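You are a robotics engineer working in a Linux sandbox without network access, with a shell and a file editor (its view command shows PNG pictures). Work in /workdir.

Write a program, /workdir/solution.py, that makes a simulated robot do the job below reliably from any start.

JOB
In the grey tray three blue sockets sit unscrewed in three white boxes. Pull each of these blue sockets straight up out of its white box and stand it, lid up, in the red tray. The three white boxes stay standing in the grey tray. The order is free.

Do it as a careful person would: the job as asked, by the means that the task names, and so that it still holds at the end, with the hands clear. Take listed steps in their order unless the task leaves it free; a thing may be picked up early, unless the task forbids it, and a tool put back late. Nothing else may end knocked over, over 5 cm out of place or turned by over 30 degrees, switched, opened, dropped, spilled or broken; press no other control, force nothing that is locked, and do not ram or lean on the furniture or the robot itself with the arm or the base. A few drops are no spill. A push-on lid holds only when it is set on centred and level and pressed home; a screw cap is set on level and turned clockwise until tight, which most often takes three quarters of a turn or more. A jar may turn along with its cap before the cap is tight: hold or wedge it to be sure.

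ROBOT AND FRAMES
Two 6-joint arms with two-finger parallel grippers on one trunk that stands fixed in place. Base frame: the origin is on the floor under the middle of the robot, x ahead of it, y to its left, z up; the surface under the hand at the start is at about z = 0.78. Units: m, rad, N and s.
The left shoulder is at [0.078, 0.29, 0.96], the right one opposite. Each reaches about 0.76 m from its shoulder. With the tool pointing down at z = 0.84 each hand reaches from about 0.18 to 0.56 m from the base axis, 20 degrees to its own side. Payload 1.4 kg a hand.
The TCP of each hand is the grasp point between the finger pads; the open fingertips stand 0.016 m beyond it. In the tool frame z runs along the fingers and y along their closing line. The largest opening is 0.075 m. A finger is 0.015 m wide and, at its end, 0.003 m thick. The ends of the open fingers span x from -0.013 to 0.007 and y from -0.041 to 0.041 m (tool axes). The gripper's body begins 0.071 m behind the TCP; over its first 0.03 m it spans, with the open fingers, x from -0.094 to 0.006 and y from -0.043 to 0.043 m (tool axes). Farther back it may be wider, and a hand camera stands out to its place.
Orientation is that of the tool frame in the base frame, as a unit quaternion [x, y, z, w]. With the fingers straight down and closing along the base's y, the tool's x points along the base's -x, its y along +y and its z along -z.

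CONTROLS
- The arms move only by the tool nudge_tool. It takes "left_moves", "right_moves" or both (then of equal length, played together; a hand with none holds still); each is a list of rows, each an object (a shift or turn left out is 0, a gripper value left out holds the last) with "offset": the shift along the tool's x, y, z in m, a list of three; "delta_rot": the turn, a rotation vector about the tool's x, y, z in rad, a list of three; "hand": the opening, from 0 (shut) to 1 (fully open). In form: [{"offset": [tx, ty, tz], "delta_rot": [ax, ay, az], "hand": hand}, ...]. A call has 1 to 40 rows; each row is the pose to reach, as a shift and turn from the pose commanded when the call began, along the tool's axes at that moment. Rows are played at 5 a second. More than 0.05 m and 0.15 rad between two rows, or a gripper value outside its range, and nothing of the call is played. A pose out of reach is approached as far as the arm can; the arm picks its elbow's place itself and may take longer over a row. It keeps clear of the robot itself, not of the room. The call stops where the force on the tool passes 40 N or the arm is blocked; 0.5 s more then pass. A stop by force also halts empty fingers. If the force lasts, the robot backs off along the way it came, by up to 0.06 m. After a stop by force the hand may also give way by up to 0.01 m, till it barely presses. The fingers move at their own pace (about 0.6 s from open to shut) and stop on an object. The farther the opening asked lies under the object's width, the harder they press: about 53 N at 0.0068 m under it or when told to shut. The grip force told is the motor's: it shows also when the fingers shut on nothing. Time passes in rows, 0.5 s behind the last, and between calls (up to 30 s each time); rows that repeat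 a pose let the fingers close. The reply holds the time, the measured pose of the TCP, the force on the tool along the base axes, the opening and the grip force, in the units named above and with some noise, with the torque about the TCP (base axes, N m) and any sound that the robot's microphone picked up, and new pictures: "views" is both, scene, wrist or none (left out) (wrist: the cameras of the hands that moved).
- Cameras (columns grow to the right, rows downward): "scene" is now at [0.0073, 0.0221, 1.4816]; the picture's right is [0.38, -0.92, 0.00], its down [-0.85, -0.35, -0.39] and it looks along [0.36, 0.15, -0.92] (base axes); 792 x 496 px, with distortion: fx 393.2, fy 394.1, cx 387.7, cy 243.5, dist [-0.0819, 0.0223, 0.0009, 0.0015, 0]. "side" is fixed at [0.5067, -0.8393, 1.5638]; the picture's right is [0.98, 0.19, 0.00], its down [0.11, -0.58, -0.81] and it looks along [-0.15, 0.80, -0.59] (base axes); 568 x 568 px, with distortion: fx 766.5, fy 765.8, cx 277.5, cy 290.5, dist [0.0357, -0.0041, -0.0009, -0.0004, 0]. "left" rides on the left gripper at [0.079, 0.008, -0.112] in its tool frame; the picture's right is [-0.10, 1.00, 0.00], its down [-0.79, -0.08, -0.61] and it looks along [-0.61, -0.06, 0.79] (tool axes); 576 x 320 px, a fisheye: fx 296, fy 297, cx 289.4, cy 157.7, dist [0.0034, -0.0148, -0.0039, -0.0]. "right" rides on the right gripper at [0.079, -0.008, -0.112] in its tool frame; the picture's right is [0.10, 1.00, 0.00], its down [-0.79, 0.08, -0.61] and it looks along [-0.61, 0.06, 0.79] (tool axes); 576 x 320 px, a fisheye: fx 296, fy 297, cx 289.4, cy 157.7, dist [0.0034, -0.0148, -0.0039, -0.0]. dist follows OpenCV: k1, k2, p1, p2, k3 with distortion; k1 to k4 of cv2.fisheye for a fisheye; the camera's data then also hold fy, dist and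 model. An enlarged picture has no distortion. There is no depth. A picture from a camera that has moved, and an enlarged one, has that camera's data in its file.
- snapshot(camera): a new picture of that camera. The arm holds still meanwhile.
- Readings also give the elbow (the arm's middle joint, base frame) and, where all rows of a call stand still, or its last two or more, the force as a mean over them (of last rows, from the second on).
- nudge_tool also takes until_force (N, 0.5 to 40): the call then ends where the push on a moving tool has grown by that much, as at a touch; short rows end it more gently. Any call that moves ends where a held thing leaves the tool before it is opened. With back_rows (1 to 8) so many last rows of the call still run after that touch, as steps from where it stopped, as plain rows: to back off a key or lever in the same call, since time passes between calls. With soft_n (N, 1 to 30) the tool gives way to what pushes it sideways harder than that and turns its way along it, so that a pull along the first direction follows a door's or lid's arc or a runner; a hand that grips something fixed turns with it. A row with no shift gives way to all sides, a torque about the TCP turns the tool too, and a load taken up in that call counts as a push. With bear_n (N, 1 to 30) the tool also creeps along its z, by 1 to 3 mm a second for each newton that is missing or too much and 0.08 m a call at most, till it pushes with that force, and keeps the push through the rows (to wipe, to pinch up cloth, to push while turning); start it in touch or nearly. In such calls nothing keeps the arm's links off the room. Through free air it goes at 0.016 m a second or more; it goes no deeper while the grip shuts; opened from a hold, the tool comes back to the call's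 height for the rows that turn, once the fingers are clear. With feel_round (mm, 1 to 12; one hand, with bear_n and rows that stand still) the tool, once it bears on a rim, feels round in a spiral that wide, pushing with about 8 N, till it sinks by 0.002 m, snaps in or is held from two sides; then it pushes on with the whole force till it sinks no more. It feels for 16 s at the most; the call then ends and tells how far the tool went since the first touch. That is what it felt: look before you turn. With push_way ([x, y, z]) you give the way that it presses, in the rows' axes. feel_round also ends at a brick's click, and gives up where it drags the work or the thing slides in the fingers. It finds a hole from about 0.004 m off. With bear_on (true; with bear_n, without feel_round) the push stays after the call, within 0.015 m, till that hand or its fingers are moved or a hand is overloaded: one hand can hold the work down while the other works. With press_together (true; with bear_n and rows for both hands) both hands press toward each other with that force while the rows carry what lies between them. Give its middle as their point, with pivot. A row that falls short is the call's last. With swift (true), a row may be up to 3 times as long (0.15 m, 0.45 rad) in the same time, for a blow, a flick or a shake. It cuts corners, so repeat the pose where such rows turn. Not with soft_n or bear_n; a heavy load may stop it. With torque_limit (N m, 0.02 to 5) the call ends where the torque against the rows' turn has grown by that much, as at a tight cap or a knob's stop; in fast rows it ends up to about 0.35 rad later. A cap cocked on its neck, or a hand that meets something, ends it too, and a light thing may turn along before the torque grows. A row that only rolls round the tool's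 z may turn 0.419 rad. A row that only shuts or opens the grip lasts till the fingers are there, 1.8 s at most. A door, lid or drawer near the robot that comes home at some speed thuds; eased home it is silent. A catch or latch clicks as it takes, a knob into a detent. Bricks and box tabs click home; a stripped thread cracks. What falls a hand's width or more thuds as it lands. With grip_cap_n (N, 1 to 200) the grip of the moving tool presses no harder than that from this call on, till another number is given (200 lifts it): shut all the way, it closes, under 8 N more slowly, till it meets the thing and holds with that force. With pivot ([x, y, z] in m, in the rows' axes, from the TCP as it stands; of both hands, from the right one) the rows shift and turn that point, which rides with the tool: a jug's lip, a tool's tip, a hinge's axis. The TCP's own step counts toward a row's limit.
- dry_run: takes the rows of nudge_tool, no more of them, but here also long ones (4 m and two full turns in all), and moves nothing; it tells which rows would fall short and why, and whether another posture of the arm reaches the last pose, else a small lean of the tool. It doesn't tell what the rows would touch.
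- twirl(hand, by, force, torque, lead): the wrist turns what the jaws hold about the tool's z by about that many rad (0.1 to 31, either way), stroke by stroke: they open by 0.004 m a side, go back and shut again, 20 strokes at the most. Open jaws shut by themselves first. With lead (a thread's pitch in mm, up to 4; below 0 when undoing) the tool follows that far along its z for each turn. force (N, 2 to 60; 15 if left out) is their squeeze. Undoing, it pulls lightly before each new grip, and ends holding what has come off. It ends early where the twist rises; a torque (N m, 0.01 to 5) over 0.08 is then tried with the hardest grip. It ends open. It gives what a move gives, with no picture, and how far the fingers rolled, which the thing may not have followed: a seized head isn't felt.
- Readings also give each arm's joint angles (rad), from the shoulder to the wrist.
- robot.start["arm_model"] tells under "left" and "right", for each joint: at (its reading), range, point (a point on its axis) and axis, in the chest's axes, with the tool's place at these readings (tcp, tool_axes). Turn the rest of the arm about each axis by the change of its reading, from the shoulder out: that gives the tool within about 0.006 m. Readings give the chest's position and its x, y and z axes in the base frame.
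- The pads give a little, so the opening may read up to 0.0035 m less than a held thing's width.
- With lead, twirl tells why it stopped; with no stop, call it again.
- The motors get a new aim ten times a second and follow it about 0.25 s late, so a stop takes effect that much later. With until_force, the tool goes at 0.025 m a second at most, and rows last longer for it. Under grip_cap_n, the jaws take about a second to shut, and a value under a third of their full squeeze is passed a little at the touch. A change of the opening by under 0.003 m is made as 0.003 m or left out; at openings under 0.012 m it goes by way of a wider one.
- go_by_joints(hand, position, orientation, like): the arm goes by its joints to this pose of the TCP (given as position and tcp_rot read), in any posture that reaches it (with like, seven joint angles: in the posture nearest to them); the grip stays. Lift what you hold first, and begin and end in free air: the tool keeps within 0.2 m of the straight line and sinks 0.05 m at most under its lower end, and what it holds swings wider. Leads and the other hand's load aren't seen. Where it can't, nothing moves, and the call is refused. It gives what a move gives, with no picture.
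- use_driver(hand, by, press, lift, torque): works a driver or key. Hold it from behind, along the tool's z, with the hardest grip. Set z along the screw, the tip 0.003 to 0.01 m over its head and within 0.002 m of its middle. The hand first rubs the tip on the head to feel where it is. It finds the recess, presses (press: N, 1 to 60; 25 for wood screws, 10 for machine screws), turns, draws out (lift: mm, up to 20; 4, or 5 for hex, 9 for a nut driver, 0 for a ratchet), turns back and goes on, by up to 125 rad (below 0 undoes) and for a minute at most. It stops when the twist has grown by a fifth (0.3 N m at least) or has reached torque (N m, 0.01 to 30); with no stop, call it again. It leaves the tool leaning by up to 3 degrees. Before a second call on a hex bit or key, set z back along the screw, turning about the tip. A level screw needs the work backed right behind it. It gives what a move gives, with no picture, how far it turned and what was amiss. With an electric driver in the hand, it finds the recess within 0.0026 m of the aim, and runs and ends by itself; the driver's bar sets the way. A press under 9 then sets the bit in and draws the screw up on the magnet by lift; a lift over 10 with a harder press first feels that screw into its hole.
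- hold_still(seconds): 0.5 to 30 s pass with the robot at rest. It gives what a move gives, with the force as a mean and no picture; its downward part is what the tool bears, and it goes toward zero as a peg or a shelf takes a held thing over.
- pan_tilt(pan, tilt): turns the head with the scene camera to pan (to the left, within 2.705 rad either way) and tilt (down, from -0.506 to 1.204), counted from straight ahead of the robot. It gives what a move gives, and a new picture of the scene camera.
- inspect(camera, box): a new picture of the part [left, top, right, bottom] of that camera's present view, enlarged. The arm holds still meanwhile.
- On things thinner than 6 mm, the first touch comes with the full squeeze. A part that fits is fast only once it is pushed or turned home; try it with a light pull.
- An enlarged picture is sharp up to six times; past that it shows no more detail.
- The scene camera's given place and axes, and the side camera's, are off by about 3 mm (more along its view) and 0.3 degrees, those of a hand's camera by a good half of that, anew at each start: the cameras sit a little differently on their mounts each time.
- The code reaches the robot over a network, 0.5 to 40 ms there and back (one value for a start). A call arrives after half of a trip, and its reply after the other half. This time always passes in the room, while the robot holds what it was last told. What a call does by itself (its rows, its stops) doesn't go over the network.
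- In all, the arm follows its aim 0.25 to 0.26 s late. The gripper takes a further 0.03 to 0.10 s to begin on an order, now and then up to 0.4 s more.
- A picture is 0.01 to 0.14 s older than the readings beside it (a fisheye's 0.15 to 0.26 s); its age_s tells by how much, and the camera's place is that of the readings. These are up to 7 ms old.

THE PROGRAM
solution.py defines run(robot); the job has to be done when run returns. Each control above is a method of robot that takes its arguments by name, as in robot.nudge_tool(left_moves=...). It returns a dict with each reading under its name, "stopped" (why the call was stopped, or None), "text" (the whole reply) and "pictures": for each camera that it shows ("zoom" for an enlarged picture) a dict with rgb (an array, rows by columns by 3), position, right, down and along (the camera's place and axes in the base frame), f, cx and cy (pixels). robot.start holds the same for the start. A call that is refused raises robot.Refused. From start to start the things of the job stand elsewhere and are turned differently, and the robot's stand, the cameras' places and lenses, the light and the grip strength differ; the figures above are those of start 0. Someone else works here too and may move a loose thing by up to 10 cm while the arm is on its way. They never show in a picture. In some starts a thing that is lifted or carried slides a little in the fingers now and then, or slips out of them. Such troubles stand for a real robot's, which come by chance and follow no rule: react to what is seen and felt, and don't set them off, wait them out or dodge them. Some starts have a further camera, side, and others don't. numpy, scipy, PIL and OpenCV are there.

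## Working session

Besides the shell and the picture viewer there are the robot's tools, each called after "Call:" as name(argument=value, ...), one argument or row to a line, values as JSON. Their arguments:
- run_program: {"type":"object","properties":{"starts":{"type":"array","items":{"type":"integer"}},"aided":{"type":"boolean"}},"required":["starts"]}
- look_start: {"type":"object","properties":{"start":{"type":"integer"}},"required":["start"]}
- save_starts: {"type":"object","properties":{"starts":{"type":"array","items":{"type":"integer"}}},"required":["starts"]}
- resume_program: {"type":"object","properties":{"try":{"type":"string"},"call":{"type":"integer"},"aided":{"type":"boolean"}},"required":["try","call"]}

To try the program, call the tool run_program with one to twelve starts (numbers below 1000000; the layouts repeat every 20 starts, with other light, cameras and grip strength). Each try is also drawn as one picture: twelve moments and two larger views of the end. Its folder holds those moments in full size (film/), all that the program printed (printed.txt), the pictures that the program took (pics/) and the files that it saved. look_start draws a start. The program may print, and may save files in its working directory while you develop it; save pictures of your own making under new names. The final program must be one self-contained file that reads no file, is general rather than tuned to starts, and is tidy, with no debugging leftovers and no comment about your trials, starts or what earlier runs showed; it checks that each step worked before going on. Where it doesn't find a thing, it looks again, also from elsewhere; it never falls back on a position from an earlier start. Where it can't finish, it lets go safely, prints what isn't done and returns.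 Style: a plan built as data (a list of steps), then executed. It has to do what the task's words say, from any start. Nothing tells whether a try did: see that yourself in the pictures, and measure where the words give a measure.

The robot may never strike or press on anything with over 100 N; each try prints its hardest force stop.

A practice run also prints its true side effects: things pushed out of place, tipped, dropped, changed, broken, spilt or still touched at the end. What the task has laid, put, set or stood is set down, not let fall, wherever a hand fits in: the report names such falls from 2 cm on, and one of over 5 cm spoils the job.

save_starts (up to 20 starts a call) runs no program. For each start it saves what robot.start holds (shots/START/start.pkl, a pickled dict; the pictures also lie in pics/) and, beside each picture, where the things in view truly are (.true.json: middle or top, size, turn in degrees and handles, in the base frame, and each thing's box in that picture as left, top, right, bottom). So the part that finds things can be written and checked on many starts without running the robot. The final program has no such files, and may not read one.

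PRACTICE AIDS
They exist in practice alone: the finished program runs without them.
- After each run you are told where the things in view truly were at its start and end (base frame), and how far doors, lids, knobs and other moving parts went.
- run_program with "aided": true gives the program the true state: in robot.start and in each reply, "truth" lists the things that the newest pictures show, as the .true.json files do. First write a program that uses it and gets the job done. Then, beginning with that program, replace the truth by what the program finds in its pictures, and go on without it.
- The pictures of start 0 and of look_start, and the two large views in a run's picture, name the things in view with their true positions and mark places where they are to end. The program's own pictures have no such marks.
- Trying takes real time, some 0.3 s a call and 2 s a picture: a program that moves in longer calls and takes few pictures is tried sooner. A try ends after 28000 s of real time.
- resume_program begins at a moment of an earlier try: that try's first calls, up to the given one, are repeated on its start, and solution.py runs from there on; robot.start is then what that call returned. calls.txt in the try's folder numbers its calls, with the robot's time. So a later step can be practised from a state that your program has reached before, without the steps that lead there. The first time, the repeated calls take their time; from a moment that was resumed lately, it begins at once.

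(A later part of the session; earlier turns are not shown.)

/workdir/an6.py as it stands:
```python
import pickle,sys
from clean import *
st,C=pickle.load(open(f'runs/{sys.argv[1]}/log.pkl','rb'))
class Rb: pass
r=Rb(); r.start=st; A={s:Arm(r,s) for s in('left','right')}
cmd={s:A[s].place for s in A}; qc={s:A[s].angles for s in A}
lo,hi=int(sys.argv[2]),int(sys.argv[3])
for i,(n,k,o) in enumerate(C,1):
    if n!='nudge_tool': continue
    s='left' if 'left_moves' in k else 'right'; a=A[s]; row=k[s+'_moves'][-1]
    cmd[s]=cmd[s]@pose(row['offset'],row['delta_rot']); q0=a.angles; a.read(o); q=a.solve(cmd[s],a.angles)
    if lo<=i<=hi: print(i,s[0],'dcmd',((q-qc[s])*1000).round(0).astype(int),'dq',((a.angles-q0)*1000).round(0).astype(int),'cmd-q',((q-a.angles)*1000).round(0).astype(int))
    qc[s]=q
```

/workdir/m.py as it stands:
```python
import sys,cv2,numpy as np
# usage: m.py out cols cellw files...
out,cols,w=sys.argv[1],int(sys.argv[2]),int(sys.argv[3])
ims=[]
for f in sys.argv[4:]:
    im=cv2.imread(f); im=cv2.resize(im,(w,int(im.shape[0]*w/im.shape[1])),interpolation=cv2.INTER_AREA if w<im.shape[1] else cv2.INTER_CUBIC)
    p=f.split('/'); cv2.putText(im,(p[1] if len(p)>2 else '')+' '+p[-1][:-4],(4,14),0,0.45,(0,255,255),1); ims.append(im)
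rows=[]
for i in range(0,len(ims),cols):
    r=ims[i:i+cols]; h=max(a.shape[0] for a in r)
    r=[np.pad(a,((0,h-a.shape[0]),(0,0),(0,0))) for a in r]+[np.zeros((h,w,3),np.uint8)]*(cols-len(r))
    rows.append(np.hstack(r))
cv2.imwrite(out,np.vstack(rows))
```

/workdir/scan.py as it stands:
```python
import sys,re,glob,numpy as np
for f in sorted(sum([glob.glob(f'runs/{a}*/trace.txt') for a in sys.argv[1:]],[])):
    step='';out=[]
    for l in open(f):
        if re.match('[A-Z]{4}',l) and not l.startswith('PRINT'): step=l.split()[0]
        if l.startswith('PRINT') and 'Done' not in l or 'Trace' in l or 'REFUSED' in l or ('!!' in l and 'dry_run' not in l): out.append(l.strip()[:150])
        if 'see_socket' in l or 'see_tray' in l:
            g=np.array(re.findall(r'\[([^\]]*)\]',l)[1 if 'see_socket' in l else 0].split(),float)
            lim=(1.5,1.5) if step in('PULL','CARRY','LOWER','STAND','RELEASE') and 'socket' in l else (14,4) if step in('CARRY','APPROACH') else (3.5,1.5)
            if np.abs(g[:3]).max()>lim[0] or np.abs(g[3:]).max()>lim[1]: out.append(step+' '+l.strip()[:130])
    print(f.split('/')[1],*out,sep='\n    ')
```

Call:
run_program(
  starts=[101,104,105,108,111,112,113,115,116,118],
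)

```text
start 101: the program ran to its end; ended at 168 s after 111 calls; force stops 0; side effects: none; picture: runs/012_start101/film.png
truly, at the start (base frame, m): lidded socket middle [0.489, 0.094, 0.819], turned -90.0 degrees; red reject tray top [0.355, 0.173, 0.783], turned 100.0 degrees; lidded socket middle [0.566, 0.013, 0.819], turned -90.0 degrees; lidded socket middle [0.566, 0.167, 0.819], turned -90.0 degrees; red reject tray middle [0.355, 0.173, 0.795], turned 100.0 degrees; socket lid middle [0.487, 0.094, 0.836], turned to -0.0 degrees (shut 0.0, open 115.0); socket box middle [0.488, 0.09, 0.804], turned -90.0 degrees; socket lid middle [0.564, 0.167, 0.836], turned to -0.0 degrees (shut 0.0, open 115.0); socket lid middle [0.564, 0.013, 0.836], turned to -0.0 degrees (shut 0.0, open 115.0); socket box middle [0.565, 0.165, 0.804], turned -90.0 degrees; socket box middle [0.565, 0.015, 0.804], turned -90.0 degrees; grey parts tray middle [0.53, 0.09, 0.787], turned -90.0 degrees; cross-head screwdriver middle [0.62, 0.434, 0.792], turned -96.0 degrees; parts scale tare button middle [0.589, -0.32, 0.799], slid to -0.0 (shut 0.0, open 0.002)
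truly, at the end (base frame, m): lidded socket middle [0.385, 0.129, 0.801], turned -81.0 degrees; red reject tray top [0.355, 0.173, 0.783], turned 100.0 degrees; lidded socket middle [0.339, 0.17, 0.801], turned -51.0 degrees; lidded socket middle [0.37, 0.225, 0.801], turned -80.0 degrees; socket lid middle [0.368, 0.225, 0.818], turned to -0.0 degrees (shut 0.0, open 115.0); socket lid middle [0.337, 0.169, 0.818], turned to -0.0 degrees (shut 0.0, open 115.0); red reject tray middle [0.355, 0.173, 0.795], turned 100.0 degrees; socket lid middle [0.383, 0.129, 0.818], turned to -0.0 degrees (shut 0.0, open 115.0); parts scale tare button middle [0.589, -0.32, 0.799], slid to -0.0 (shut 0.0, open 0.002); socket box middle [0.488, 0.09, 0.804], turned -90.0 degrees; socket box middle [0.565, 0.165, 0.804], turned -90.0 degrees; cross-head screwdriver middle [0.62, 0.434, 0.792], turned -96.0 degrees; grey parts tray middle [0.53, 0.09, 0.787], turned -90.0 degrees; parts scale middle [0.675, -0.265, 0.789], turned -90.0 degrees; bin for finished sockets middle [0.68, -0.455, 0.842], turned -90.0 degrees
truly, parts that move: socket lid turns from 0 (shut) to 115 (open) degrees: -0 at the start, -0 to -0 on the way, -0 at the end; socket lid turns from 0 (shut) to 115 (open) degrees: -0 at the start, -0 to -0 on the way, -0 at the end; socket lid turns from 0 (shut) to 115 (open) degrees: -0 at the start, -0 to -0 on the way, -0 at the end; parts scale tare button slides from 0 (shut) to 2 (open) mm: -0 at the start, -0 to -0 on the way, -0 at the end; gasket carton right flap turns from -90 (shut) to 0 (open) degrees: 0 at the start, 0 to 0 on the way, 0 at the end; gasket carton front flap turns from -90 (shut) to 8 (open) degrees: 8 at the start, 8 to 8 on the way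, 8 at the end; socket lid turns from 0 (shut) to 115 (open) degrees: -0 at the start, -0 to -0 on the way, -0 at the end; socket lid turns from 0 (shut) to 115 (open) degrees: -0 at the start, -0 to -0 on the way, -0 at the end
Done: the 3 sockets stand in the red tray.

start 104: the program ran to its end; ended at 163 s after 114 calls; force stops 0; side effects: none; picture: runs/012_start104/film.png
truly, at the start (base frame, m): lidded socket middle [0.439, 0.044, 0.819], turned -90.0 degrees; red reject tray top [0.297, 0.11, 0.783], turned -83.0 degrees; lidded socket middle [0.516, -0.037, 0.819], turned -90.0 degrees; lidded socket middle [0.516, 0.117, 0.819], turned -90.0 degrees; red reject tray middle [0.297, 0.11, 0.795], turned -83.0 degrees; socket lid middle [0.437, 0.044, 0.836], turned to -0.0 degrees (shut 0.0, open 115.0); socket lid middle [0.514, -0.037, 0.836], turned to -0.0 degrees (shut 0.0, open 115.0); socket box middle [0.438, 0.04, 0.804], turned -90.0 degrees; socket box middle [0.515, -0.035, 0.804], turned -90.0 degrees; grey parts tray middle [0.48, 0.04, 0.787], turned -90.0 degrees; socket lid middle [0.514, 0.117, 0.836], turned to -0.0 degrees (shut 0.0, open 115.0); socket box middle [0.515, 0.115, 0.804], turned -90.0 degrees; parts scale tare button middle [0.539, -0.37, 0.799], slid to -0.0 (shut 0.0, open 0.002); cross-head screwdriver middle [0.57, 0.384, 0.792], turned -96.0 degrees; parts scale middle [0.625, -0.315, 0.789], turned -90.0 degrees; gasket carton front flap middle [0.678, 0.323, 0.858], turned to 8.0 degrees (shut -90.0, open 8.0)
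truly, at the end (base frame, m): lidded socket middle [0.327, 0.064, 0.801], turned -82.0 degrees; red reject tray top [0.297, 0.11, 0.783], turned -83.0 degrees; lidded socket middle [0.316, 0.161, 0.801], turned -84.0 degrees; lidded socket middle [0.281, 0.107, 0.801], turned -116.0 degrees; socket lid middle [0.314, 0.161, 0.818], turned to -0.0 degrees (shut 0.0, open 115.0); socket lid middle [0.28, 0.108, 0.818], turned to -0.0 degrees (shut 0.0, open 115.0); red reject tray middle [0.297, 0.11, 0.795], turned -83.0 degrees; socket lid middle [0.325, 0.064, 0.818], turned to -0.0 degrees (shut 0.0, open 115.0); parts scale tare button middle [0.539, -0.37, 0.799], slid to -0.0 (shut 0.0, open 0.002); cross-head screwdriver middle [0.57, 0.384, 0.792], turned -96.0 degrees; socket box middle [0.516, 0.113, 0.804], turned -89.0 degrees; socket box middle [0.438, 0.041, 0.804], turned -90.0 degrees; parts scale middle [0.625, -0.315, 0.789], turned -90.0 degrees; grey parts tray middle [0.48, 0.04, 0.787], turned -90.0 degrees; socket lid middle [0.601, 0.512, 0.805], turned to -0.0 degrees (shut 0.0, open 115.0); socket box middle [0.515, -0.035, 0.804], turned -90.0 degrees
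truly, parts that move: socket lid turns from 0 (shut) to 115 (open) degrees: -0 at the start, -0 to -0 on the way, -0 at the end; socket lid turns from 0 (shut) to 115 (open) degrees: -0 at the start, -0 to -0 on the way, -0 at the end; socket lid turns from 0 (shut) to 115 (open) degrees: -0 at the start, -0 to -0 on the way, -0 at the end; parts scale tare button slides from 0 (shut) to 2 (open) mm: -0 at the start, -0 to -0 on the way, -0 at the end; gasket carton front flap turns from -90 (shut) to 8 (open) degrees: 8 at the start, 8 to 8 on the way, 8 at the end; socket lid turns from 0 (shut) to 115 (open) degrees: -0 at the start, -0 to -0 on the way, -0 at the end; gasket carton right flap turns from -90 (shut) to 0 (open) degrees: 0 at the start, 0 to 0 on the way, 0 at the end; socket lid turns from 0 (shut) to 115 (open) degrees: -0 at the start, -0 to -0 on the way, -0 at the end
Done: the 3 sockets stand in the red tray.

start 105: the program ran to its end; ended at 212 s after 133 calls; force stops 0; side effects: none; picture: runs/012_start105/film.png
truly, at the start (base frame, m): lidded socket middle [0.539, 0.094, 0.819], turned -90.0 degrees; red reject tray top [0.382, -0.023, 0.783], turned 86.0 degrees; lidded socket middle [0.616, 0.013, 0.819], turned -90.0 degrees; lidded socket middle [0.616, 0.167, 0.819], turned -90.0 degrees; red reject tray middle [0.382, -0.023, 0.795], turned 86.0 degrees; socket lid middle [0.537, 0.094, 0.836], turned to -0.0 degrees (shut 0.0, open 115.0); socket box middle [0.538, 0.09, 0.804], turned -90.0 degrees; socket lid middle [0.614, 0.167, 0.836], turned to -0.0 degrees (shut 0.0, open 115.0); grey parts tray middle [0.58, 0.09, 0.787], turned -90.0 degrees; socket box middle [0.615, 0.165, 0.804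], turned -90.0 degrees; socket lid middle [0.614, 0.013, 0.836], turned to -0.0 degrees (shut 0.0, open 115.0); socket box middle [0.615, 0.015, 0.804], turned -90.0 degrees; cross-head screwdriver middle [0.67, 0.434, 0.792], turned -96.0 degrees; parts scale tare button middle [0.639, -0.32, 0.799], slid to -0.0 (shut 0.0, open 0.002)
truly, at the end (base frame, m): lidded socket middle [0.41, 0.024, 0.801], turned -95.0 degrees; red reject tray top [0.382, -0.023, 0.783], turned 86.0 degrees; lidded socket middle [0.368, -0.022, 0.801], turned -126.0 degrees; lidded socket middle [0.404, -0.077, 0.801], turned -94.0 degrees; socket lid middle [0.402, -0.076, 0.818], turned to -0.0 degrees (shut 0.0, open 115.0); socket lid middle [0.367, -0.021, 0.818], turned to -0.0 degrees (shut 0.0, open 115.0); socket lid middle [0.407, 0.024, 0.818], turned to -0.0 degrees (shut 0.0, open 115.0); red reject tray middle [0.382, -0.023, 0.795], turned 86.0 degrees; socket box middle [0.538, 0.091, 0.804], turned -90.0 degrees; parts scale tare button middle [0.639, -0.32, 0.799], slid to -0.0 (shut 0.0, open 0.002); socket box middle [0.615, 0.165, 0.804], turned -90.0 degrees; cross-head screwdriver middle [0.67, 0.434, 0.792], turned -96.0 degrees; grey parts tray middle [0.58, 0.09, 0.787], turned -90.0 degrees
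truly, parts that move: socket lid turns from 0 (shut) to 115 (open) degrees: -0 at the start, -0 to -0 on the way, -0 at the end; socket lid turns from 0 (shut) to 115 (open) degrees: -0 at the start, -0 to -0 on the way, -0 at the end; socket lid turns from 0 (shut) to 115 (open) degrees: -0 at the start, -0 to -0 on the way, -0 at the end; parts scale tare button slides from 0 (shut) to 2 (open) mm: -0 at the start, -0 to -0 on the way, -0 at the end; gasket carton right flap turns from -90 (shut) to 0 (open) degrees: 0 at the start, 0 to 0 on the way, 0 at the end; gasket carton front flap turns from -90 (shut) to 8 (open) degrees: 8 at the start, 8 to 8 on the way, 8 at the end; socket lid turns from 0 (shut) to 115 (open) degrees: -0 at the start, -0 to -0 on the way, -0 at the end; socket lid turns from 0 (shut) to 115 (open) degrees: -0 at the start, -0 to -0 on the way, -0 at the end
Looking again: the fingers did not close on the lid.
Done: the 3 sockets stand in the red tray.

start 108: the program ran to its end; ended at 178 s after 114 calls; force stops 0; side effects: none; picture: runs/012_start108/film.png
truly, at the start (base frame, m): lidded socket middle [0.539, -0.006, 0.819], turned -90.0 degrees; red reject tray top [0.391, 0.085, 0.783], turned 0.0 degrees; lidded socket middle [0.616, -0.087, 0.819], turned -90.0 degrees; lidded socket middle [0.616, 0.067, 0.819], turned -90.0 degrees; red reject tray middle [0.391, 0.085, 0.795], turned 0.0 degrees; socket lid middle [0.537, -0.006, 0.836], turned to -0.0 degrees (shut 0.0, open 115.0); socket box middle [0.538, -0.01, 0.804], turned -90.0 degrees; socket lid middle [0.614, 0.067, 0.836], turned to -0.0 degrees (shut 0.0, open 115.0); socket box middle [0.615, 0.065, 0.804], turned -90.0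 degrees; grey parts tray middle [0.58, -0.01, 0.787], turned -90.0 degrees; socket lid middle [0.614, -0.087, 0.836], turned to -0.0 degrees (shut 0.0, open 115.0); socket box middle [0.615, -0.085, 0.804], turned -90.0 degrees; cross-head screwdriver middle [0.67, 0.334, 0.792], turned -96.0 degrees
truly, at the end (base frame, m): lidded socket middle [0.442, 0.062, 0.801], turned -90.0 degrees; red reject tray top [0.391, 0.085, 0.783], turned 0.0 degrees; lidded socket middle [0.392, 0.102, 0.801], turned -58.0 degrees; lidded socket middle [0.343, 0.062, 0.801], turned -90.0 degrees; socket lid middle [0.391, 0.101, 0.818], turned to -0.0 degrees (shut 0.0, open 115.0); socket lid middle [0.341, 0.062, 0.818], turned to -0.0 degrees (shut 0.0, open 115.0); red reject tray middle [0.391, 0.085, 0.795], turned 0.0 degrees; socket lid middle [0.44, 0.062, 0.818], turned to -0.0 degrees (shut 0.0, open 115.0); parts scale tare button middle [0.639, -0.42, 0.799], slid to -0.0 (shut 0.0, open 0.002); cross-head screwdriver middle [0.67, 0.334, 0.792], turned -96.0 degrees; socket box middle [0.525, -0.003, 0.804], turned -92.0 degrees; socket box middle [0.615, -0.085, 0.804], turned -90.0 degrees
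truly, parts that move: socket lid turns from 0 (shut) to 115 (open) degrees: -0 at the start, -0 to -0 on the way, -0 at the end; socket lid turns from 0 (shut) to 115 (open) degrees: -0 at the start, -0 to -0 on the way, -0 at the end; socket lid turns from 0 (shut) to 115 (open) degrees: -0 at the start, -0 to -0 on the way, -0 at the end; parts scale tare button slides from 0 (shut) to 2 (open) mm: -0 at the start, -0 to -0 on the way, -0 at the end; gasket carton right flap turns from -90 (shut) to 0 (open) degrees: 0 at the start, 0 to 0 on the way, 0 at the end; gasket carton front flap turns from -90 (shut) to 8 (open) degrees: 8 at the start, 8 to 8 on the way, 8 at the end; socket lid turns from 0 (shut) to 115 (open) degrees: -0 at the start, -0 to -0 on the way, -0 at the end; socket lid turns from 0 (shut) to 115 (open) degrees: -0 at the start, -0 to -0 on the way, -0 at the end
Done: the 3 sockets stand in the red tray.

start 111: the program ran to its end; ended at 156 s after 106 calls; force stops 0; side effects: none; picture: runs/012_start111/film.png
truly, at the start (base frame, m): lidded socket middle [0.439, 0.044, 0.819], turned -90.0 degrees; red reject tray top [0.298, -0.017, 0.783], turned 72.0 degrees; lidded socket middle [0.516, -0.037, 0.819], turned -90.0 degrees; lidded socket middle [0.516, 0.117, 0.819], turned -90.0 degrees; socket lid middle [0.437, 0.044, 0.836], turned to -0.0 degrees (shut 0.0, open 115.0); red reject tray middle [0.298, -0.017, 0.795], turned 72.0 degrees; socket box middle [0.438, 0.04, 0.804], turned -90.0 degrees; socket lid middle [0.514, 0.117, 0.836], turned to -0.0 degrees (shut 0.0, open 115.0); socket box middle [0.515, 0.115, 0.804], turned -90.0 degrees; grey parts tray middle [0.48, 0.04, 0.787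], turned -90.0 degrees; socket lid middle [0.514, -0.037, 0.836], turned to -0.0 degrees (shut 0.0, open 115.0); socket box middle [0.515, -0.035, 0.804], turned -90.0 degrees; cross-head screwdriver middle [0.57, 0.384, 0.792], turned -96.0 degrees; gasket carton front flap middle [0.678, 0.323, 0.858], turned to 8.0 degrees (shut -90.0, open 8.0)
truly, at the end (base frame, m): lidded socket middle [0.336, 0.022, 0.801], turned -110.0 degrees; red reject tray top [0.298, -0.017, 0.783], turned 72.0 degrees; lidded socket middle [0.283, -0.01, 0.801], turned -74.0 degrees; lidded socket middle [0.305, -0.071, 0.801], turned -109.0 degrees; parts scale tare button middle [0.539, -0.37, 0.799], slid to -0.0 (shut 0.0, open 0.002); socket lid middle [0.303, -0.07, 0.818], turned to -0.0 degrees (shut 0.0, open 115.0); cross-head screwdriver middle [0.57, 0.384, 0.792], turned -96.0 degrees; socket lid middle [0.334, 0.023, 0.818], turned to -0.0 degrees (shut 0.0, open 115.0); socket box middle [0.515, 0.115, 0.804], turned -90.0 degrees; socket lid middle [0.281, -0.011, 0.818], turned to -0.0 degrees (shut 0.0, open 115.0); socket box middle [0.438, 0.041, 0.804], turned -90.0 degrees; red reject tray middle [0.298, -0.017, 0.795], turned 72.0 degrees; parts scale middle [0.625, -0.315, 0.789], turned -90.0 degrees; grey parts tray middle [0.48, 0.04, 0.787], turned -90.0 degrees; socket lid middle [0.601, 0.512, 0.805], turned to -0.0 degrees (shut 0.0, open 115.0); gasket carton front flap middle [0.678, 0.323, 0.858], turned to 8.0 degrees (shut -90.0, open 8.0)
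truly, parts that move: socket lid turns from 0 (shut) to 115 (open) degrees: -0 at the start, -0 to -0 on the way, -0 at the end; socket lid turns from 0 (shut) to 115 (open) degrees: -0 at the start, -0 to -0 on the way, -0 at the end; socket lid turns from 0 (shut) to 115 (open) degrees: -0 at the start, -0 to -0 on the way, -0 at the end; gasket carton front flap turns from -90 (shut) to 8 (open) degrees: 8 at the start, 8 to 8 on the way, 8 at the end; socket lid turns from 0 (shut) to 115 (open) degrees: -0 at the start, -0 to -0 on the way, -0 at the end; parts scale tare button slides from 0 (shut) to 2 (open) mm: -0 at the start, -0 to -0 on the way, -0 at the end; gasket carton right flap turns from -90 (shut) to 0 (open) degrees: 0 at the start, 0 to 0 on the way, 0 at the end; socket lid turns from 0 (shut) to 115 (open) degrees: -0 at the start, -0 to -0 on the way, -0 at the end
Done: the 3 sockets stand in the red tray.

start 112: the program ran to its end; ended at 168 s after 111 calls; force stops 0; side effects: none; picture: runs/012_start112/film.png
truly, at the start (base frame, m): lidded socket middle [0.489, 0.044, 0.819], turned -90.0 degrees; red reject tray top [0.336, 0.029, 0.783], turned -98.0 degrees; lidded socket middle [0.566, -0.037, 0.819], turned -90.0 degrees; lidded socket middle [0.566, 0.117, 0.819], turned -90.0 degrees; red reject tray middle [0.336, 0.029, 0.795], turned -98.0 degrees; socket lid middle [0.487, 0.044, 0.836], turned to -0.0 degrees (shut 0.0, open 115.0); socket box middle [0.488, 0.04, 0.804], turned -90.0 degrees; socket lid middle [0.564, 0.117, 0.836], turned to -0.0 degrees (shut 0.0, open 115.0); socket box middle [0.565, 0.115, 0.804], turned -90.0 degrees; grey parts tray middle [0.53, 0.04, 0.787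], turned -90.0 degrees; socket lid middle [0.564, -0.037, 0.836], turned to -0.0 degrees (shut 0.0, open 115.0); socket box middle [0.565, -0.035, 0.804], turned -90.0 degrees; cross-head screwdriver middle [0.62, 0.384, 0.792], turned -96.0 degrees
truly, at the end (base frame, m): lidded socket middle [0.367, 0.074, 0.801], turned -99.0 degrees; red reject tray top [0.336, 0.029, 0.783], turned -98.0 degrees; lidded socket middle [0.353, -0.022, 0.801], turned -98.0 degrees; lidded socket middle [0.32, 0.032, 0.801], turned -130.0 degrees; socket lid middle [0.365, 0.074, 0.818], turned to -0.0 degrees (shut 0.0, open 115.0); socket lid middle [0.318, 0.034, 0.818], turned to -0.0 degrees (shut 0.0, open 115.0); socket lid middle [0.351, -0.022, 0.818], turned to -0.0 degrees (shut 0.0, open 115.0); red reject tray middle [0.336, 0.029, 0.795], turned -98.0 degrees; parts scale tare button middle [0.589, -0.37, 0.799], slid to -0.0 (shut 0.0, open 0.002); cross-head screwdriver middle [0.62, 0.384, 0.792], turned -96.0 degrees; socket box middle [0.565, 0.115, 0.804], turned -90.0 degrees; socket box middle [0.488, 0.041, 0.804], turned -90.0 degrees; grey parts tray middle [0.53, 0.04, 0.787], turned -90.0 degrees; parts scale middle [0.675, -0.315, 0.789], turned -90.0 degrees; socket lid middle [0.651, 0.512, 0.805], turned to -0.0 degrees (shut 0.0, open 115.0); socket box middle [0.565, -0.035, 0.804], turned -90.0 degrees
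truly, parts that move: socket lid turns from 0 (shut) to 115 (open) degrees: -0 at the start, -0 to -0 on the way, -0 at the end; socket lid turns from 0 (shut) to 115 (open) degrees: -0 at the start, -0 to -0 on the way, -0 at the end; socket lid turns from 0 (shut) to 115 (open) degrees: -0 at the start, -0 to -0 on the way, -0 at the end; socket lid turns from 0 (shut) to 115 (open) degrees: -0 at the start, -0 to -0 on the way, -0 at the end; parts scale tare button slides from 0 (shut) to 2 (open) mm: -0 at the start, -0 to -0 on the way, -0 at the end; gasket carton right flap turns from -90 (shut) to 0 (open) degrees: 0 at the start, 0 to 0 on the way, 0 at the end; gasket carton front flap turns from -90 (shut) to 8 (open) degrees: 8 at the start, 8 to 8 on the way, 8 at the end; socket lid turns from 0 (shut) to 115 (open) degrees: -0 at the start, -0 to -0 on the way, -0 at the end
Done: the 3 sockets stand in the red tray.

start 113: the program ran to its end; ended at 157 s after 108 calls; force stops 0; side effects: none; picture: runs/012_start113/film.png
truly, at the start (base frame, m): lidded socket middle [0.439, 0.044, 0.819], turned -90.0 degrees; red reject tray top [0.297, 0.079, 0.783], turned -105.0 degrees; lidded socket middle [0.516, -0.037, 0.819], turned -90.0 degrees; lidded socket middle [0.516, 0.117, 0.819], turned -90.0 degrees; red reject tray middle [0.297, 0.079, 0.795], turned -105.0 degrees; socket lid middle [0.437, 0.044, 0.836], turned to -0.0 degrees (shut 0.0, open 115.0); socket box middle [0.438, 0.04, 0.804], turned -90.0 degrees; socket lid middle [0.514, -0.037, 0.836], turned to -0.0 degrees (shut 0.0, open 115.0); grey parts tray middle [0.48, 0.04, 0.787], turned -90.0 degrees; socket box middle [0.515, -0.035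, 0.804], turned -90.0 degrees; socket lid middle [0.514, 0.117, 0.836], turned to -0.0 degrees (shut 0.0, open 115.0); socket box middle [0.515, 0.115, 0.804], turned -90.0 degrees; cross-head screwdriver middle [0.57, 0.384, 0.792], turned -96.0 degrees; parts scale tare button middle [0.539, -0.37, 0.799], slid to -0.0 (shut 0.0, open 0.002)
truly, at the end (base frame, m): lidded socket middle [0.332, 0.12, 0.801], turned -105.0 degrees; red reject tray top [0.297, 0.079, 0.783], turned -105.0 degrees; lidded socket middle [0.281, 0.082, 0.801], turned -72.0 degrees; lidded socket middle [0.307, 0.025, 0.801], turned -105.0 degrees; socket lid middle [0.33, 0.121, 0.818], turned to -0.0 degrees (shut 0.0, open 115.0); socket lid middle [0.279, 0.081, 0.818], turned to -0.0 degrees (shut 0.0, open 115.0); parts scale tare button middle [0.539, -0.37, 0.799], slid to -0.0 (shut 0.0, open 0.002); red reject tray middle [0.297, 0.079, 0.795], turned -105.0 degrees; cross-head screwdriver middle [0.57, 0.384, 0.792], turned -96.0 degrees; socket lid middle [0.305, 0.026, 0.818], turned to -0.0 degrees (shut 0.0, open 115.0); socket box middle [0.515, 0.115, 0.804], turned -90.0 degrees; socket box middle [0.438, 0.04, 0.804], turned -90.0 degrees; parts scale middle [0.625, -0.315, 0.789], turned -90.0 degrees; socket lid middle [0.601, 0.512, 0.805], turned to -0.0 degrees (shut 0.0, open 115.0); lidded socket middle [0.599, 0.529, 0.805], turned -105.0 degrees; grey parts tray middle [0.48, 0.04, 0.787], turned -90.0 degrees
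truly, parts that move: socket lid turns from 0 (shut) to 115 (open) degrees: -0 at the start, -0 to -0 on the way, -0 at the end; socket lid turns from 0 (shut) to 115 (open) degrees: -0 at the start, -0 to -0 on the way, -0 at the end; socket lid turns from 0 (shut) to 115 (open) degrees: -0 at the start, -0 to -0 on the way, -0 at the end; parts scale tare button slides from 0 (shut) to 2 (open) mm: -0 at the start, -0 to -0 on the way, -0 at the end; socket lid turns from 0 (shut) to 115 (open) degrees: -0 at the start, -0 to -0 on the way, -0 at the end; gasket carton front flap turns from -90 (shut) to 8 (open) degrees: 8 at the start, 8 to 8 on the way, 8 at the end; gasket carton right flap turns from -90 (shut) to 0 (open) degrees: 0 at the start, 0 to 0 on the way, 0 at the end; socket lid turns from 0 (shut) to 115 (open) degrees: -0 at the start, -0 to -0 on the way, -0 at the end
Done: the 3 sockets stand in the red tray.

start 115: the program ran to its end; ended at 170 s after 114 calls; force stops 0; side effects: none; picture: runs/012_start115/film.png
truly, at the start (base frame, m): lidded socket middle [0.539, 0.094, 0.819], turned -90.0 degrees; red reject tray top [0.393, 0.102, 0.783], turned -82.0 degrees; lidded socket middle [0.616, 0.013, 0.819], turned -90.0 degrees; lidded socket middle [0.616, 0.167, 0.819], turned -90.0 degrees; red reject tray middle [0.393, 0.102, 0.795], turned -82.0 degrees; socket lid middle [0.537, 0.094, 0.836], turned to -0.0 degrees (shut 0.0, open 115.0); socket box middle [0.538, 0.09, 0.804], turned -90.0 degrees; socket lid middle [0.614, 0.167, 0.836], turned to -0.0 degrees (shut 0.0, open 115.0); grey parts tray middle [0.58, 0.09, 0.787], turned -90.0 degrees; socket box middle [0.615, 0.165, 0.804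], turned -90.0 degrees; socket lid middle [0.614, 0.013, 0.836], turned to -0.0 degrees (shut 0.0, open 115.0); socket box middle [0.615, 0.015, 0.804], turned -90.0 degrees; cross-head screwdriver middle [0.67, 0.434, 0.792], turned -96.0 degrees
truly, at the end (base frame, m): lidded socket middle [0.423, 0.057, 0.801], turned -82.0 degrees; red reject tray top [0.393, 0.102, 0.783], turned -82.0 degrees; lidded socket middle [0.41, 0.154, 0.801], turned -83.0 degrees; lidded socket middle [0.377, 0.101, 0.801], turned -113.0 degrees; socket lid middle [0.407, 0.153, 0.818], turned to -0.0 degrees (shut 0.0, open 115.0); socket lid middle [0.375, 0.101, 0.818], turned to -0.0 degrees (shut 0.0, open 115.0); red reject tray middle [0.393, 0.102, 0.795], turned -82.0 degrees; socket lid middle [0.421, 0.057, 0.818], turned to -0.0 degrees (shut 0.0, open 115.0); socket box middle [0.537, 0.092, 0.804], turned -90.0 degrees; parts scale tare button middle [0.639, -0.32, 0.799], slid to -0.0 (shut 0.0, open 0.002); socket box middle [0.615, 0.165, 0.804], turned -90.0 degrees; cross-head screwdriver middle [0.67, 0.434, 0.792], turned -96.0 degrees; grey parts tray middle [0.58, 0.09, 0.787], turned -90.0 degrees
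truly, parts that move: socket lid turns from 0 (shut) to 115 (open) degrees: -0 at the start, -0 to -0 on the way, -0 at the end; socket lid turns from 0 (shut) to 115 (open) degrees: -0 at the start, -0 to -0 on the way, -0 at the end; socket lid turns from 0 (shut) to 115 (open) degrees: -0 at the start, -0 to -0 on the way, -0 at the end; parts scale tare button slides from 0 (shut) to 2 (open) mm: -0 at the start, -0 to -0 on the way, -0 at the end; gasket carton right flap turns from -90 (shut) to 0 (open) degrees: 0 at the start, 0 to 0 on the way, 0 at the end; gasket carton front flap turns from -90 (shut) to 8 (open) degrees: 8 at the start, 8 to 8 on the way, 8 at the end; socket lid turns from 0 (shut) to 115 (open) degrees: -0 at the start, -0 to -0 on the way, -0 at the end; socket lid turns from 0 (shut) to 115 (open) degrees: -0 at the start, -0 to -0 on the way, -0 at the end
Done: the 3 sockets stand in the red tray.

start 116: the program ran to its end; ended at 165 s after 112 calls; force stops 0; side effects: none; picture: runs/012_start116/film.png
truly, at the start (base frame, m): lidded socket middle [0.489, 0.094, 0.819], turned -90.0 degrees; red reject tray top [0.365, 0.114, 0.783], turned 83.0 degrees; lidded socket middle [0.566, 0.013, 0.819], turned -90.0 degrees; lidded socket middle [0.566, 0.167, 0.819], turned -90.0 degrees; red reject tray middle [0.365, 0.114, 0.795], turned 83.0 degrees; socket lid middle [0.487, 0.094, 0.836], turned to -0.0 degrees (shut 0.0, open 115.0); socket box middle [0.488, 0.09, 0.804], turned -90.0 degrees; socket lid middle [0.564, 0.167, 0.836], turned to -0.0 degrees (shut 0.0, open 115.0); socket box middle [0.565, 0.165, 0.804], turned -90.0 degrees; grey parts tray middle [0.53, 0.09, 0.787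], turned -90.0 degrees; socket lid middle [0.564, 0.013, 0.836], turned to -0.0 degrees (shut 0.0, open 115.0); socket box middle [0.565, 0.015, 0.804], turned -90.0 degrees; cross-head screwdriver middle [0.62, 0.434, 0.792], turned -96.0 degrees; gasket carton front flap middle [0.728, 0.373, 0.858], turned to 8.0 degrees (shut -90.0, open 8.0); parts scale tare button middle [0.589, -0.32, 0.799], slid to -0.0 (shut 0.0, open 0.002)
truly, at the end (base frame, m): lidded socket middle [0.394, 0.16, 0.801], turned -97.0 degrees; red reject tray top [0.365, 0.114, 0.783], turned 83.0 degrees; lidded socket middle [0.384, 0.063, 0.801], turned -97.0 degrees; lidded socket middle [0.348, 0.116, 0.801], turned -127.0 degrees; socket lid middle [0.392, 0.16, 0.818], turned to -0.0 degrees (shut 0.0, open 115.0); socket lid middle [0.347, 0.118, 0.818], turned to -0.0 degrees (shut 0.0, open 115.0); red reject tray middle [0.365, 0.114, 0.795], turned 83.0 degrees; socket lid middle [0.382, 0.063, 0.818], turned to -0.0 degrees (shut 0.0, open 115.0); parts scale tare button middle [0.589, -0.32, 0.799], slid to -0.0 (shut 0.0, open 0.002); socket box middle [0.487, 0.089, 0.804], turned -89.0 degrees; socket box middle [0.565, 0.165, 0.804], turned -90.0 degrees; cross-head screwdriver middle [0.62, 0.434, 0.792], turned -96.0 degrees; grey parts tray middle [0.53, 0.09, 0.787], turned -90.0 degrees; parts scale middle [0.675, -0.265, 0.789], turned -90.0 degrees; bin for finished sockets middle [0.68, -0.455, 0.842], turned -90.0 degrees; socket box middle [0.565, 0.015, 0.804], turned -90.0 degrees
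truly, parts that move: socket lid turns from 0 (shut) to 115 (open) degrees: -0 at the start, -0 to -0 on the way, -0 at the end; socket lid turns from 0 (shut) to 115 (open) degrees: -0 at the start, -0 to -0 on the way, -0 at the end; socket lid turns from 0 (shut) to 115 (open) degrees: -0 at the start, -0 to -0 on the way, -0 at the end; gasket carton front flap turns from -90 (shut) to 8 (open) degrees: 8 at the start, 8 to 8 on the way, 8 at the end; parts scale tare button slides from 0 (shut) to 2 (open) mm: -0 at the start, -0 to -0 on the way, -0 at the end; gasket carton right flap turns from -90 (shut) to 0 (open) degrees: 0 at the start, 0 to 0 on the way, 0 at the end; socket lid turns from 0 (shut) to 115 (open) degrees: -0 at the start, -0 to -0 on the way, -0 at the end; socket lid turns from 0 (shut) to 115 (open) degrees: -0 at the start, -0 to -0 on the way, -0 at the end
Done: the 3 sockets stand in the red tray.

start 118: the program ran to its end; ended at 175 s after 114 calls; force stops 0; side effects: none; picture: runs/012_start118/film.png
truly, at the start (base frame, m): lidded socket middle [0.539, -0.006, 0.819], turned -90.0 degrees; red reject tray top [0.383, -0.06, 0.783], turned 96.0 degrees; lidded socket middle [0.616, -0.087, 0.819], turned -90.0 degrees; lidded socket middle [0.616, 0.067, 0.819], turned -90.0 degrees; red reject tray middle [0.383, -0.06, 0.795], turned 96.0 degrees; socket lid middle [0.537, -0.006, 0.836], turned to -0.0 degrees (shut 0.0, open 115.0); socket box middle [0.538, -0.01, 0.804], turned -90.0 degrees; socket lid middle [0.614, -0.087, 0.836], turned to -0.0 degrees (shut 0.0, open 115.0); grey parts tray middle [0.58, -0.01, 0.787], turned -90.0 degrees; socket box middle [0.615, -0.085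, 0.804], turned -90.0 degrees; socket lid middle [0.614, 0.067, 0.836], turned to -0.0 degrees (shut 0.0, open 115.0); socket box middle [0.615, 0.065, 0.804], turned -90.0 degrees
truly, at the end (base frame, m): lidded socket middle [0.412, -0.106, 0.801], turned -83.0 degrees; red reject tray top [0.383, -0.06, 0.783], turned 96.0 degrees; lidded socket middle [0.367, -0.064, 0.801], turned -51.0 degrees; lidded socket middle [0.401, -0.01, 0.801], turned -84.0 degrees; socket lid middle [0.41, -0.107, 0.818], turned to -0.0 degrees (shut 0.0, open 115.0); socket lid middle [0.366, -0.065, 0.818], turned to -0.0 degrees (shut 0.0, open 115.0); red reject tray middle [0.383, -0.06, 0.795], turned 96.0 degrees; socket lid middle [0.399, -0.01, 0.818], turned to -0.0 degrees (shut 0.0, open 115.0); parts scale tare button middle [0.639, -0.42, 0.799], slid to -0.0 (shut 0.0, open 0.002); cross-head screwdriver middle [0.67, 0.334, 0.792], turned -96.0 degrees; socket box middle [0.538, -0.01, 0.804], turned -90.0 degrees; socket box middle [0.614, -0.086, 0.804], turned -90.0 degrees
truly, parts that move: socket lid turns from 0 (shut) to 115 (open) degrees: -0 at the start, -0 to -0 on the way, -0 at the end; socket lid turns from 0 (shut) to 115 (open) degrees: -0 at the start, -0 to -0 on the way, -0 at the end; socket lid turns from 0 (shut) to 115 (open) degrees: -0 at the start, -0 to -0 on the way, -0 at the end; parts scale tare button slides from 0 (shut) to 2 (open) mm: -0 at the start, -0 to -0 on the way, -0 at the end; gasket carton right flap turns from -90 (shut) to 0 (open) degrees: 0 at the start, 0 to 0 on the way, 0 at the end; gasket carton front flap turns from -90 (shut) to 8 (open) degrees: 8 at the start, 8 to 8 on the way, 8 at the end; socket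 lid turns from 0 (shut) to 115 (open) degrees: -0 at the start, -0 to -0 on the way, -0 at the end; socket lid turns from 0 (shut) to 115 (open) degrees: -0 at the start, -0 to -0 on the way, -0 at the end
Done: the 3 sockets stand in the red tray.
```

```bash
cd /workdir && python scan.py 012; for s in runs/012*; do echo $s $(grep -E "MISS" $s/trace.txt | cut -c8-60 | tr '\n' ' ') "grips" $(grep -c ^GRIP $s/trace.txt); done; echo; sed -n '6,26p' runs/012_start108/trace.txt | cut -c1-150; echo; grep -B12 -A3 "PRINT Look" runs/012_start105/trace.txt | cut -c1-150
```

```text
012_start101
012_start104
    PULL see_socket 91 [0.9 0.74 0.47 0.4] [-0.1 -0.1 1.0 0.4 0.4 -2.2] tip [-1.9 -0.2  3.9]
    RELEASE see_socket 109 [0.87 0.82 0.86 0.8] [-0.6 -0.2 -1.7 -0.1 0.1 0.3] tip [-1.1  0.5  5.1]
012_start105
    PRINT Looking again: the fingers did not close on the lid.
    PULL see_socket 78 [0.88 0.69 0.3 0.25] [-0.5 0.5 0.5 0.4 -0.5 -3.9] tip [-0.6 -0.2  4.3]
    RELEASE see_socket 92 [0.93 0.79 0.03 0.03] [0.2 -4.0 1.5 -0.7 0.5 0.3] tip [-0.1  2.6  3.8]
012_start108
012_start111
    RELEASE see_socket 101 [0.76 0.74 0.3 0.31] [-0.4 2.3 0.4 0.4 0.1 0.9] tip [-0.2 -2.1  4.3]
012_start112
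012_start113
012_start115
012_start116
    PULL see_socket 54 [0.8 0.69 0.11 0.11] [0.9 0.1 1.9 -0.1 -0.6 0.5] tip [-0.9 -0.2  4.2]
012_start118
runs/012_start101 [-0.6 0.1 0.4 0.1 0.1 -0.1] [-0.1 -0.3 0.5 0.2 0.3 0.1] [0.4 0.3 0.5 0.5 -0.1 -0.4] grips 3
runs/012_start104 [1.3 0.1 0.5 0.1 0.1 1.3] [-0.1 -0.4 0.6 0.2 -0.1 -0.0] [0.0 -0.7 -0.7 -0.2 -0.0 0.3] grips 3
runs/012_start105 [0.5 -0.6 1.1 -0.1 -0.1 -0.5] [0.6 -4.0 2.9 -0.6 0.6 0.3] [1.0 1.3 0.3 0.1 -1.2 -0.4] grips 4
runs/012_start108 [0.7 0.6 0.2 -0.2 -0.1 0.4] [1.4 0.6 -0.0 0.0 0.9 0.2] [-0.2 0.6 0.5 0.2 -0.0 -0.1] grips 3
runs/012_start111 [-0.5 -0.1 0.6 0.1 -0.2 -0.3] [1.2 -0.2 1.1 -0.3 0.3 0.0] [-0.3 2.4 0.1 0.1 0.3 0.9] grips 3
runs/012_start112 [-0.7 0.4 -0.3 0.1 0.0 -0.3] [0.1 0.9 0.3 -0.1 0.0 -0.0] [0.5 -0.2 0.0 -0.0 -0.1 0.2] grips 3
runs/012_start113 [-0.8 -0.9 0.3 -0.1 -0.1 -0.1] [0.2 -0.5 0.1 -0.2 0.3 -0.0] [-0.2 0.2 0.8 -0.0 0.3 -0.1] grips 3
runs/012_start115 [-0.3 -0.1 -0.1 -0.1 0.1 0.0] [-0.7 0.1 0.5 0.3 -0.1 0.1] [0.8 0.1 0.1 -0.0 0.1 -0.0] grips 3
runs/012_start116 [-0.1 0.6 0.9 0.2 -0.1 -0.0] [0.5 0.1 0.6 -0.3 -0.3 -0.2] [-0.3 -0.3 0.1 -0.0 0.1 -0.1] grips 3
runs/012_start118 [-0.3 -0.5 0.2 -0.0 -0.1 -0.2] [-0.5 -0.1 -0.0 -0.0 -0.3 -0.0] [0.3 0.2 0.8 0.1 0.0 -0.1] grips 3

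   !! 8 dry_run None {'every row is in reach': ''}
  glide 9 r [0.9 1.3 1.9 0.1 -0.3 0.3]
  see_socket 11 [1.1 0.94 1.09 0.94] [-0.1 0.3 1.0 -0.3 -0.1 0.1] tip [-32.5 -12.5  39.4]
  anchor [3.6 14.1 11.7 1.6 -3.3 3.3] E [5.9 -10.5 7.2 3.1 3.3 2.0]
   !! 12 dry_run None {'every row is in reach': ''}
  glide 13 r [1.1 0.6 1.0 0.2 -0.3 0.2]
  glide 14 r [1.4 0.2 0.2 0.3 -0.2 -0.2]
GRIP call 14 'right' 'tilt' 30 'yaw' 180
  see_socket 15 [1.05 0.92 0.15 0.15] [1.8 -0.7 1.4 -0.6 -0.5 0.0] tip [-4.6  0.5  6.2]
  trim x 4 [-1.0 -1.0 -0.4 -0.2 0.4 -0.2]
  fingers 0 0.043 51.5 fr [[-1.0 0.0 -1.0 -3.0 -1.0 1.0] [7.0 12.0 6.0 6.0 9.0 6.0]]
PULL call 20 
  shade 96
  glide 21 r [1.3 1.0 4.3 0.3 -0.5 0.0]
  trim x 1 [1.1 0.8 3.0 0.3 -0.4 0.0]
  see_socket 23 [0.9 0.7 0.9 0.75] [0.3 0.9 0.9 0.1 -0.0 -0.1] tip [-0.5  0.1  5.2]
  shade 30
CARRY call 23 
   !! 24 dry_run None {'every row is in reach': ''}
  glide 25 r [0.6 1.4 2.8 0.1 -0.6 0.1]
  see_tray 26 0.37 [-3.0 7.1 0.7 0.8 0.9 -0.2]

APPROACH call 42 
   !! 43 dry_run None {'every row is in reach': ''}
  glide 44 l [0.1 -1.7 1.2 0.2 -0.3 -0.2]
  see_socket 46 [1.13 0.97 1.1 0.93] [-0.3 0.2 0.7 0.0 -0.5 0.3] tip [-32.7  -7.3  50.5]
  anchor [5.5 10.3 -0.5 1.3 -0.5 0.4] E [8.6 -2.0 1.3 -0.6 2.3 2.9]
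   !! 47 dry_run None {'every row is in reach': ''}
  glide 48 l [0.1 -0.3 -0.6 0.2 0.3 -0.3]
  glide 49 l [-0.0 1.1 1.1 0.1 0.1 -0.1]
GRIP call 49 'left' 'tilt' 30 'yaw' 180
  see_socket 50 [1.06 0.92 1.05 0.92] [-0.2 0.5 -0.7 0.1 -0.2 0.1] tip [-1.1 -1.5  7.3]
  trim x 7 [0.3 -0.3 2.7 0.1 -0.1 0.0]
  fingers 0 0.0485 58.9 fr [[1.0 3.0 -4.0 1.0 2.0 -3.0] [7.0 12.0 7.0 5.0 6.0 5.0]]
PRINT Looking again: the fingers did not close on the lid.
BACKOFF 58 False
  fingers 0.054 0.0535 0.0 fr [[1.0 3.0 -4.0 1.0 2.0 -3.0] [7.0 12.0 7.0 5.0 6.0 5.0]]
  fingers 0.075 0.0745 0.1 fr [[1.0 1.0 -4.0 1.0 2.0 -3.0] [7.0 13.0 7.0 5.0 6.0 5.0]]
```

```bash
cd /workdir && grep -E -A6 "^PULL" runs/012_start108/trace.txt | grep -v shade | cut -c1-130 | tail -12; grep -E "anchor" runs/012_start108/trace.txt; sed -i 's/self.angles + self.offsets/self.angles/' an6.py; python an6.py 012_start105 49 57 | cut -c1-130; ls runs/012_start108/pics/*scene.png;  python m.py d/m1.png 4 450 $(ls runs/012_start108/pics/*scene.png | tail -4)
```

```text
--
PULL call 56 
  glide 57 l [2.3 -1.1 7.8 -0.5 -1.0 0.0]
  trim x 1 [0.8 -0.8 2.3 -0.3 -0.3 -0.1]
  see_socket 59 [0.9 0.71 0.88 0.75] [-0.2 1.0 0.7 0.0 -0.2 0.1] tip [-1.3 -0.1  5.9]
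CARRY call 59 
--
PULL call 92 
  glide 93 r [2.1 1.0 5.2 0.3 -0.6 0.0]
  trim x 1 [1.6 0.7 1.3 0.3 -0.6 -0.0]
  see_socket 95 [0.86 0.7 0.86 0.73] [-0.1 0.1 -0.4 0.1 -0.1 -0.0] tip [-0.4  0.   6. ]
CARRY call 95 
  anchor [3.6 14.1 11.7 1.6 -3.3 3.3] E [5.9 -10.5 7.2 3.1 3.3 2.0]
  anchor [-3.0 7.1 0.7 0.8 0.9 -0.2] E [5.0 -16.9 8.6 3.7 2.4 1.4]
  anchor [5.2 -7.8 11.2 -3.0 -2.7 1.6] E [7.3 6.4 4.9 -1.3 2.7 3.1]
  anchor [-5.0 -3.1 -0.6 -0.4 0.5 -0.2] E [3.5 8.8 7.3 -1.7 2.2 3.2]
  anchor [7.5 -11.9 3.1 -1.8 -1.9 -0.1] E [9.8 -6.9 6.9 2.1 4.2 2.5]
  anchor [1.5 8.4 3.5 -0.6 0.2 -0.1] E [17.1 -13.4 5.5 1.7 3.8 2.6]
49 l dcmd [ -8 106 -76 -28 -20 -10] dq [ -6 110 -80 -28  -4  -9] cmd-q [ -7  15 -18   1  -7 -11]
51 l dcmd [ -1 -11  27 -10   9  -1] dq [-3  0  2 -2  0 -4] cmd-q [-5  3  8 -7  2 -9]
52 l dcmd [  7   0   0   8 -10   6] dq [ 0  0 14 -5 -8 -1] cmd-q [ 1  3 -6  6 -1 -2]
53 l dcmd [  0   0 -17  -5  16  -1] dq [  0  -2 -18   3   8  -2] cmd-q [ 1  5 -6 -2  7 -1]
54 l dcmd [  0  -2  20  -7 -14   6] dq [  0   2  14 -10  -5   3] cmd-q [ 1  1  1  1 -2  1]
55 l dcmd [  0   2 -20  16  14  -5] dq [  0  -2 -19  17   3  -1] cmd-q [ 1  5  0  0  8 -2]
56 l dcmd [  0  -2  20 -15  -6   6] dq [  0   2   9 -10   0   1] cmd-q [ 1  1 11 -5  2  3]
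57 l dcmd [ 0  2 -2  6  0 -6] dq [ 0  0 15 -9  0  0] cmd-q [ 1  3 -6 10  2 -3]
runs/012_start108/pics/000_scene.png
runs/012_start108/pics/006_scene.png
runs/012_start108/pics/056_scene.png
runs/012_start108/pics/097_scene.png
runs/012_start108/pics/138_scene.png
```

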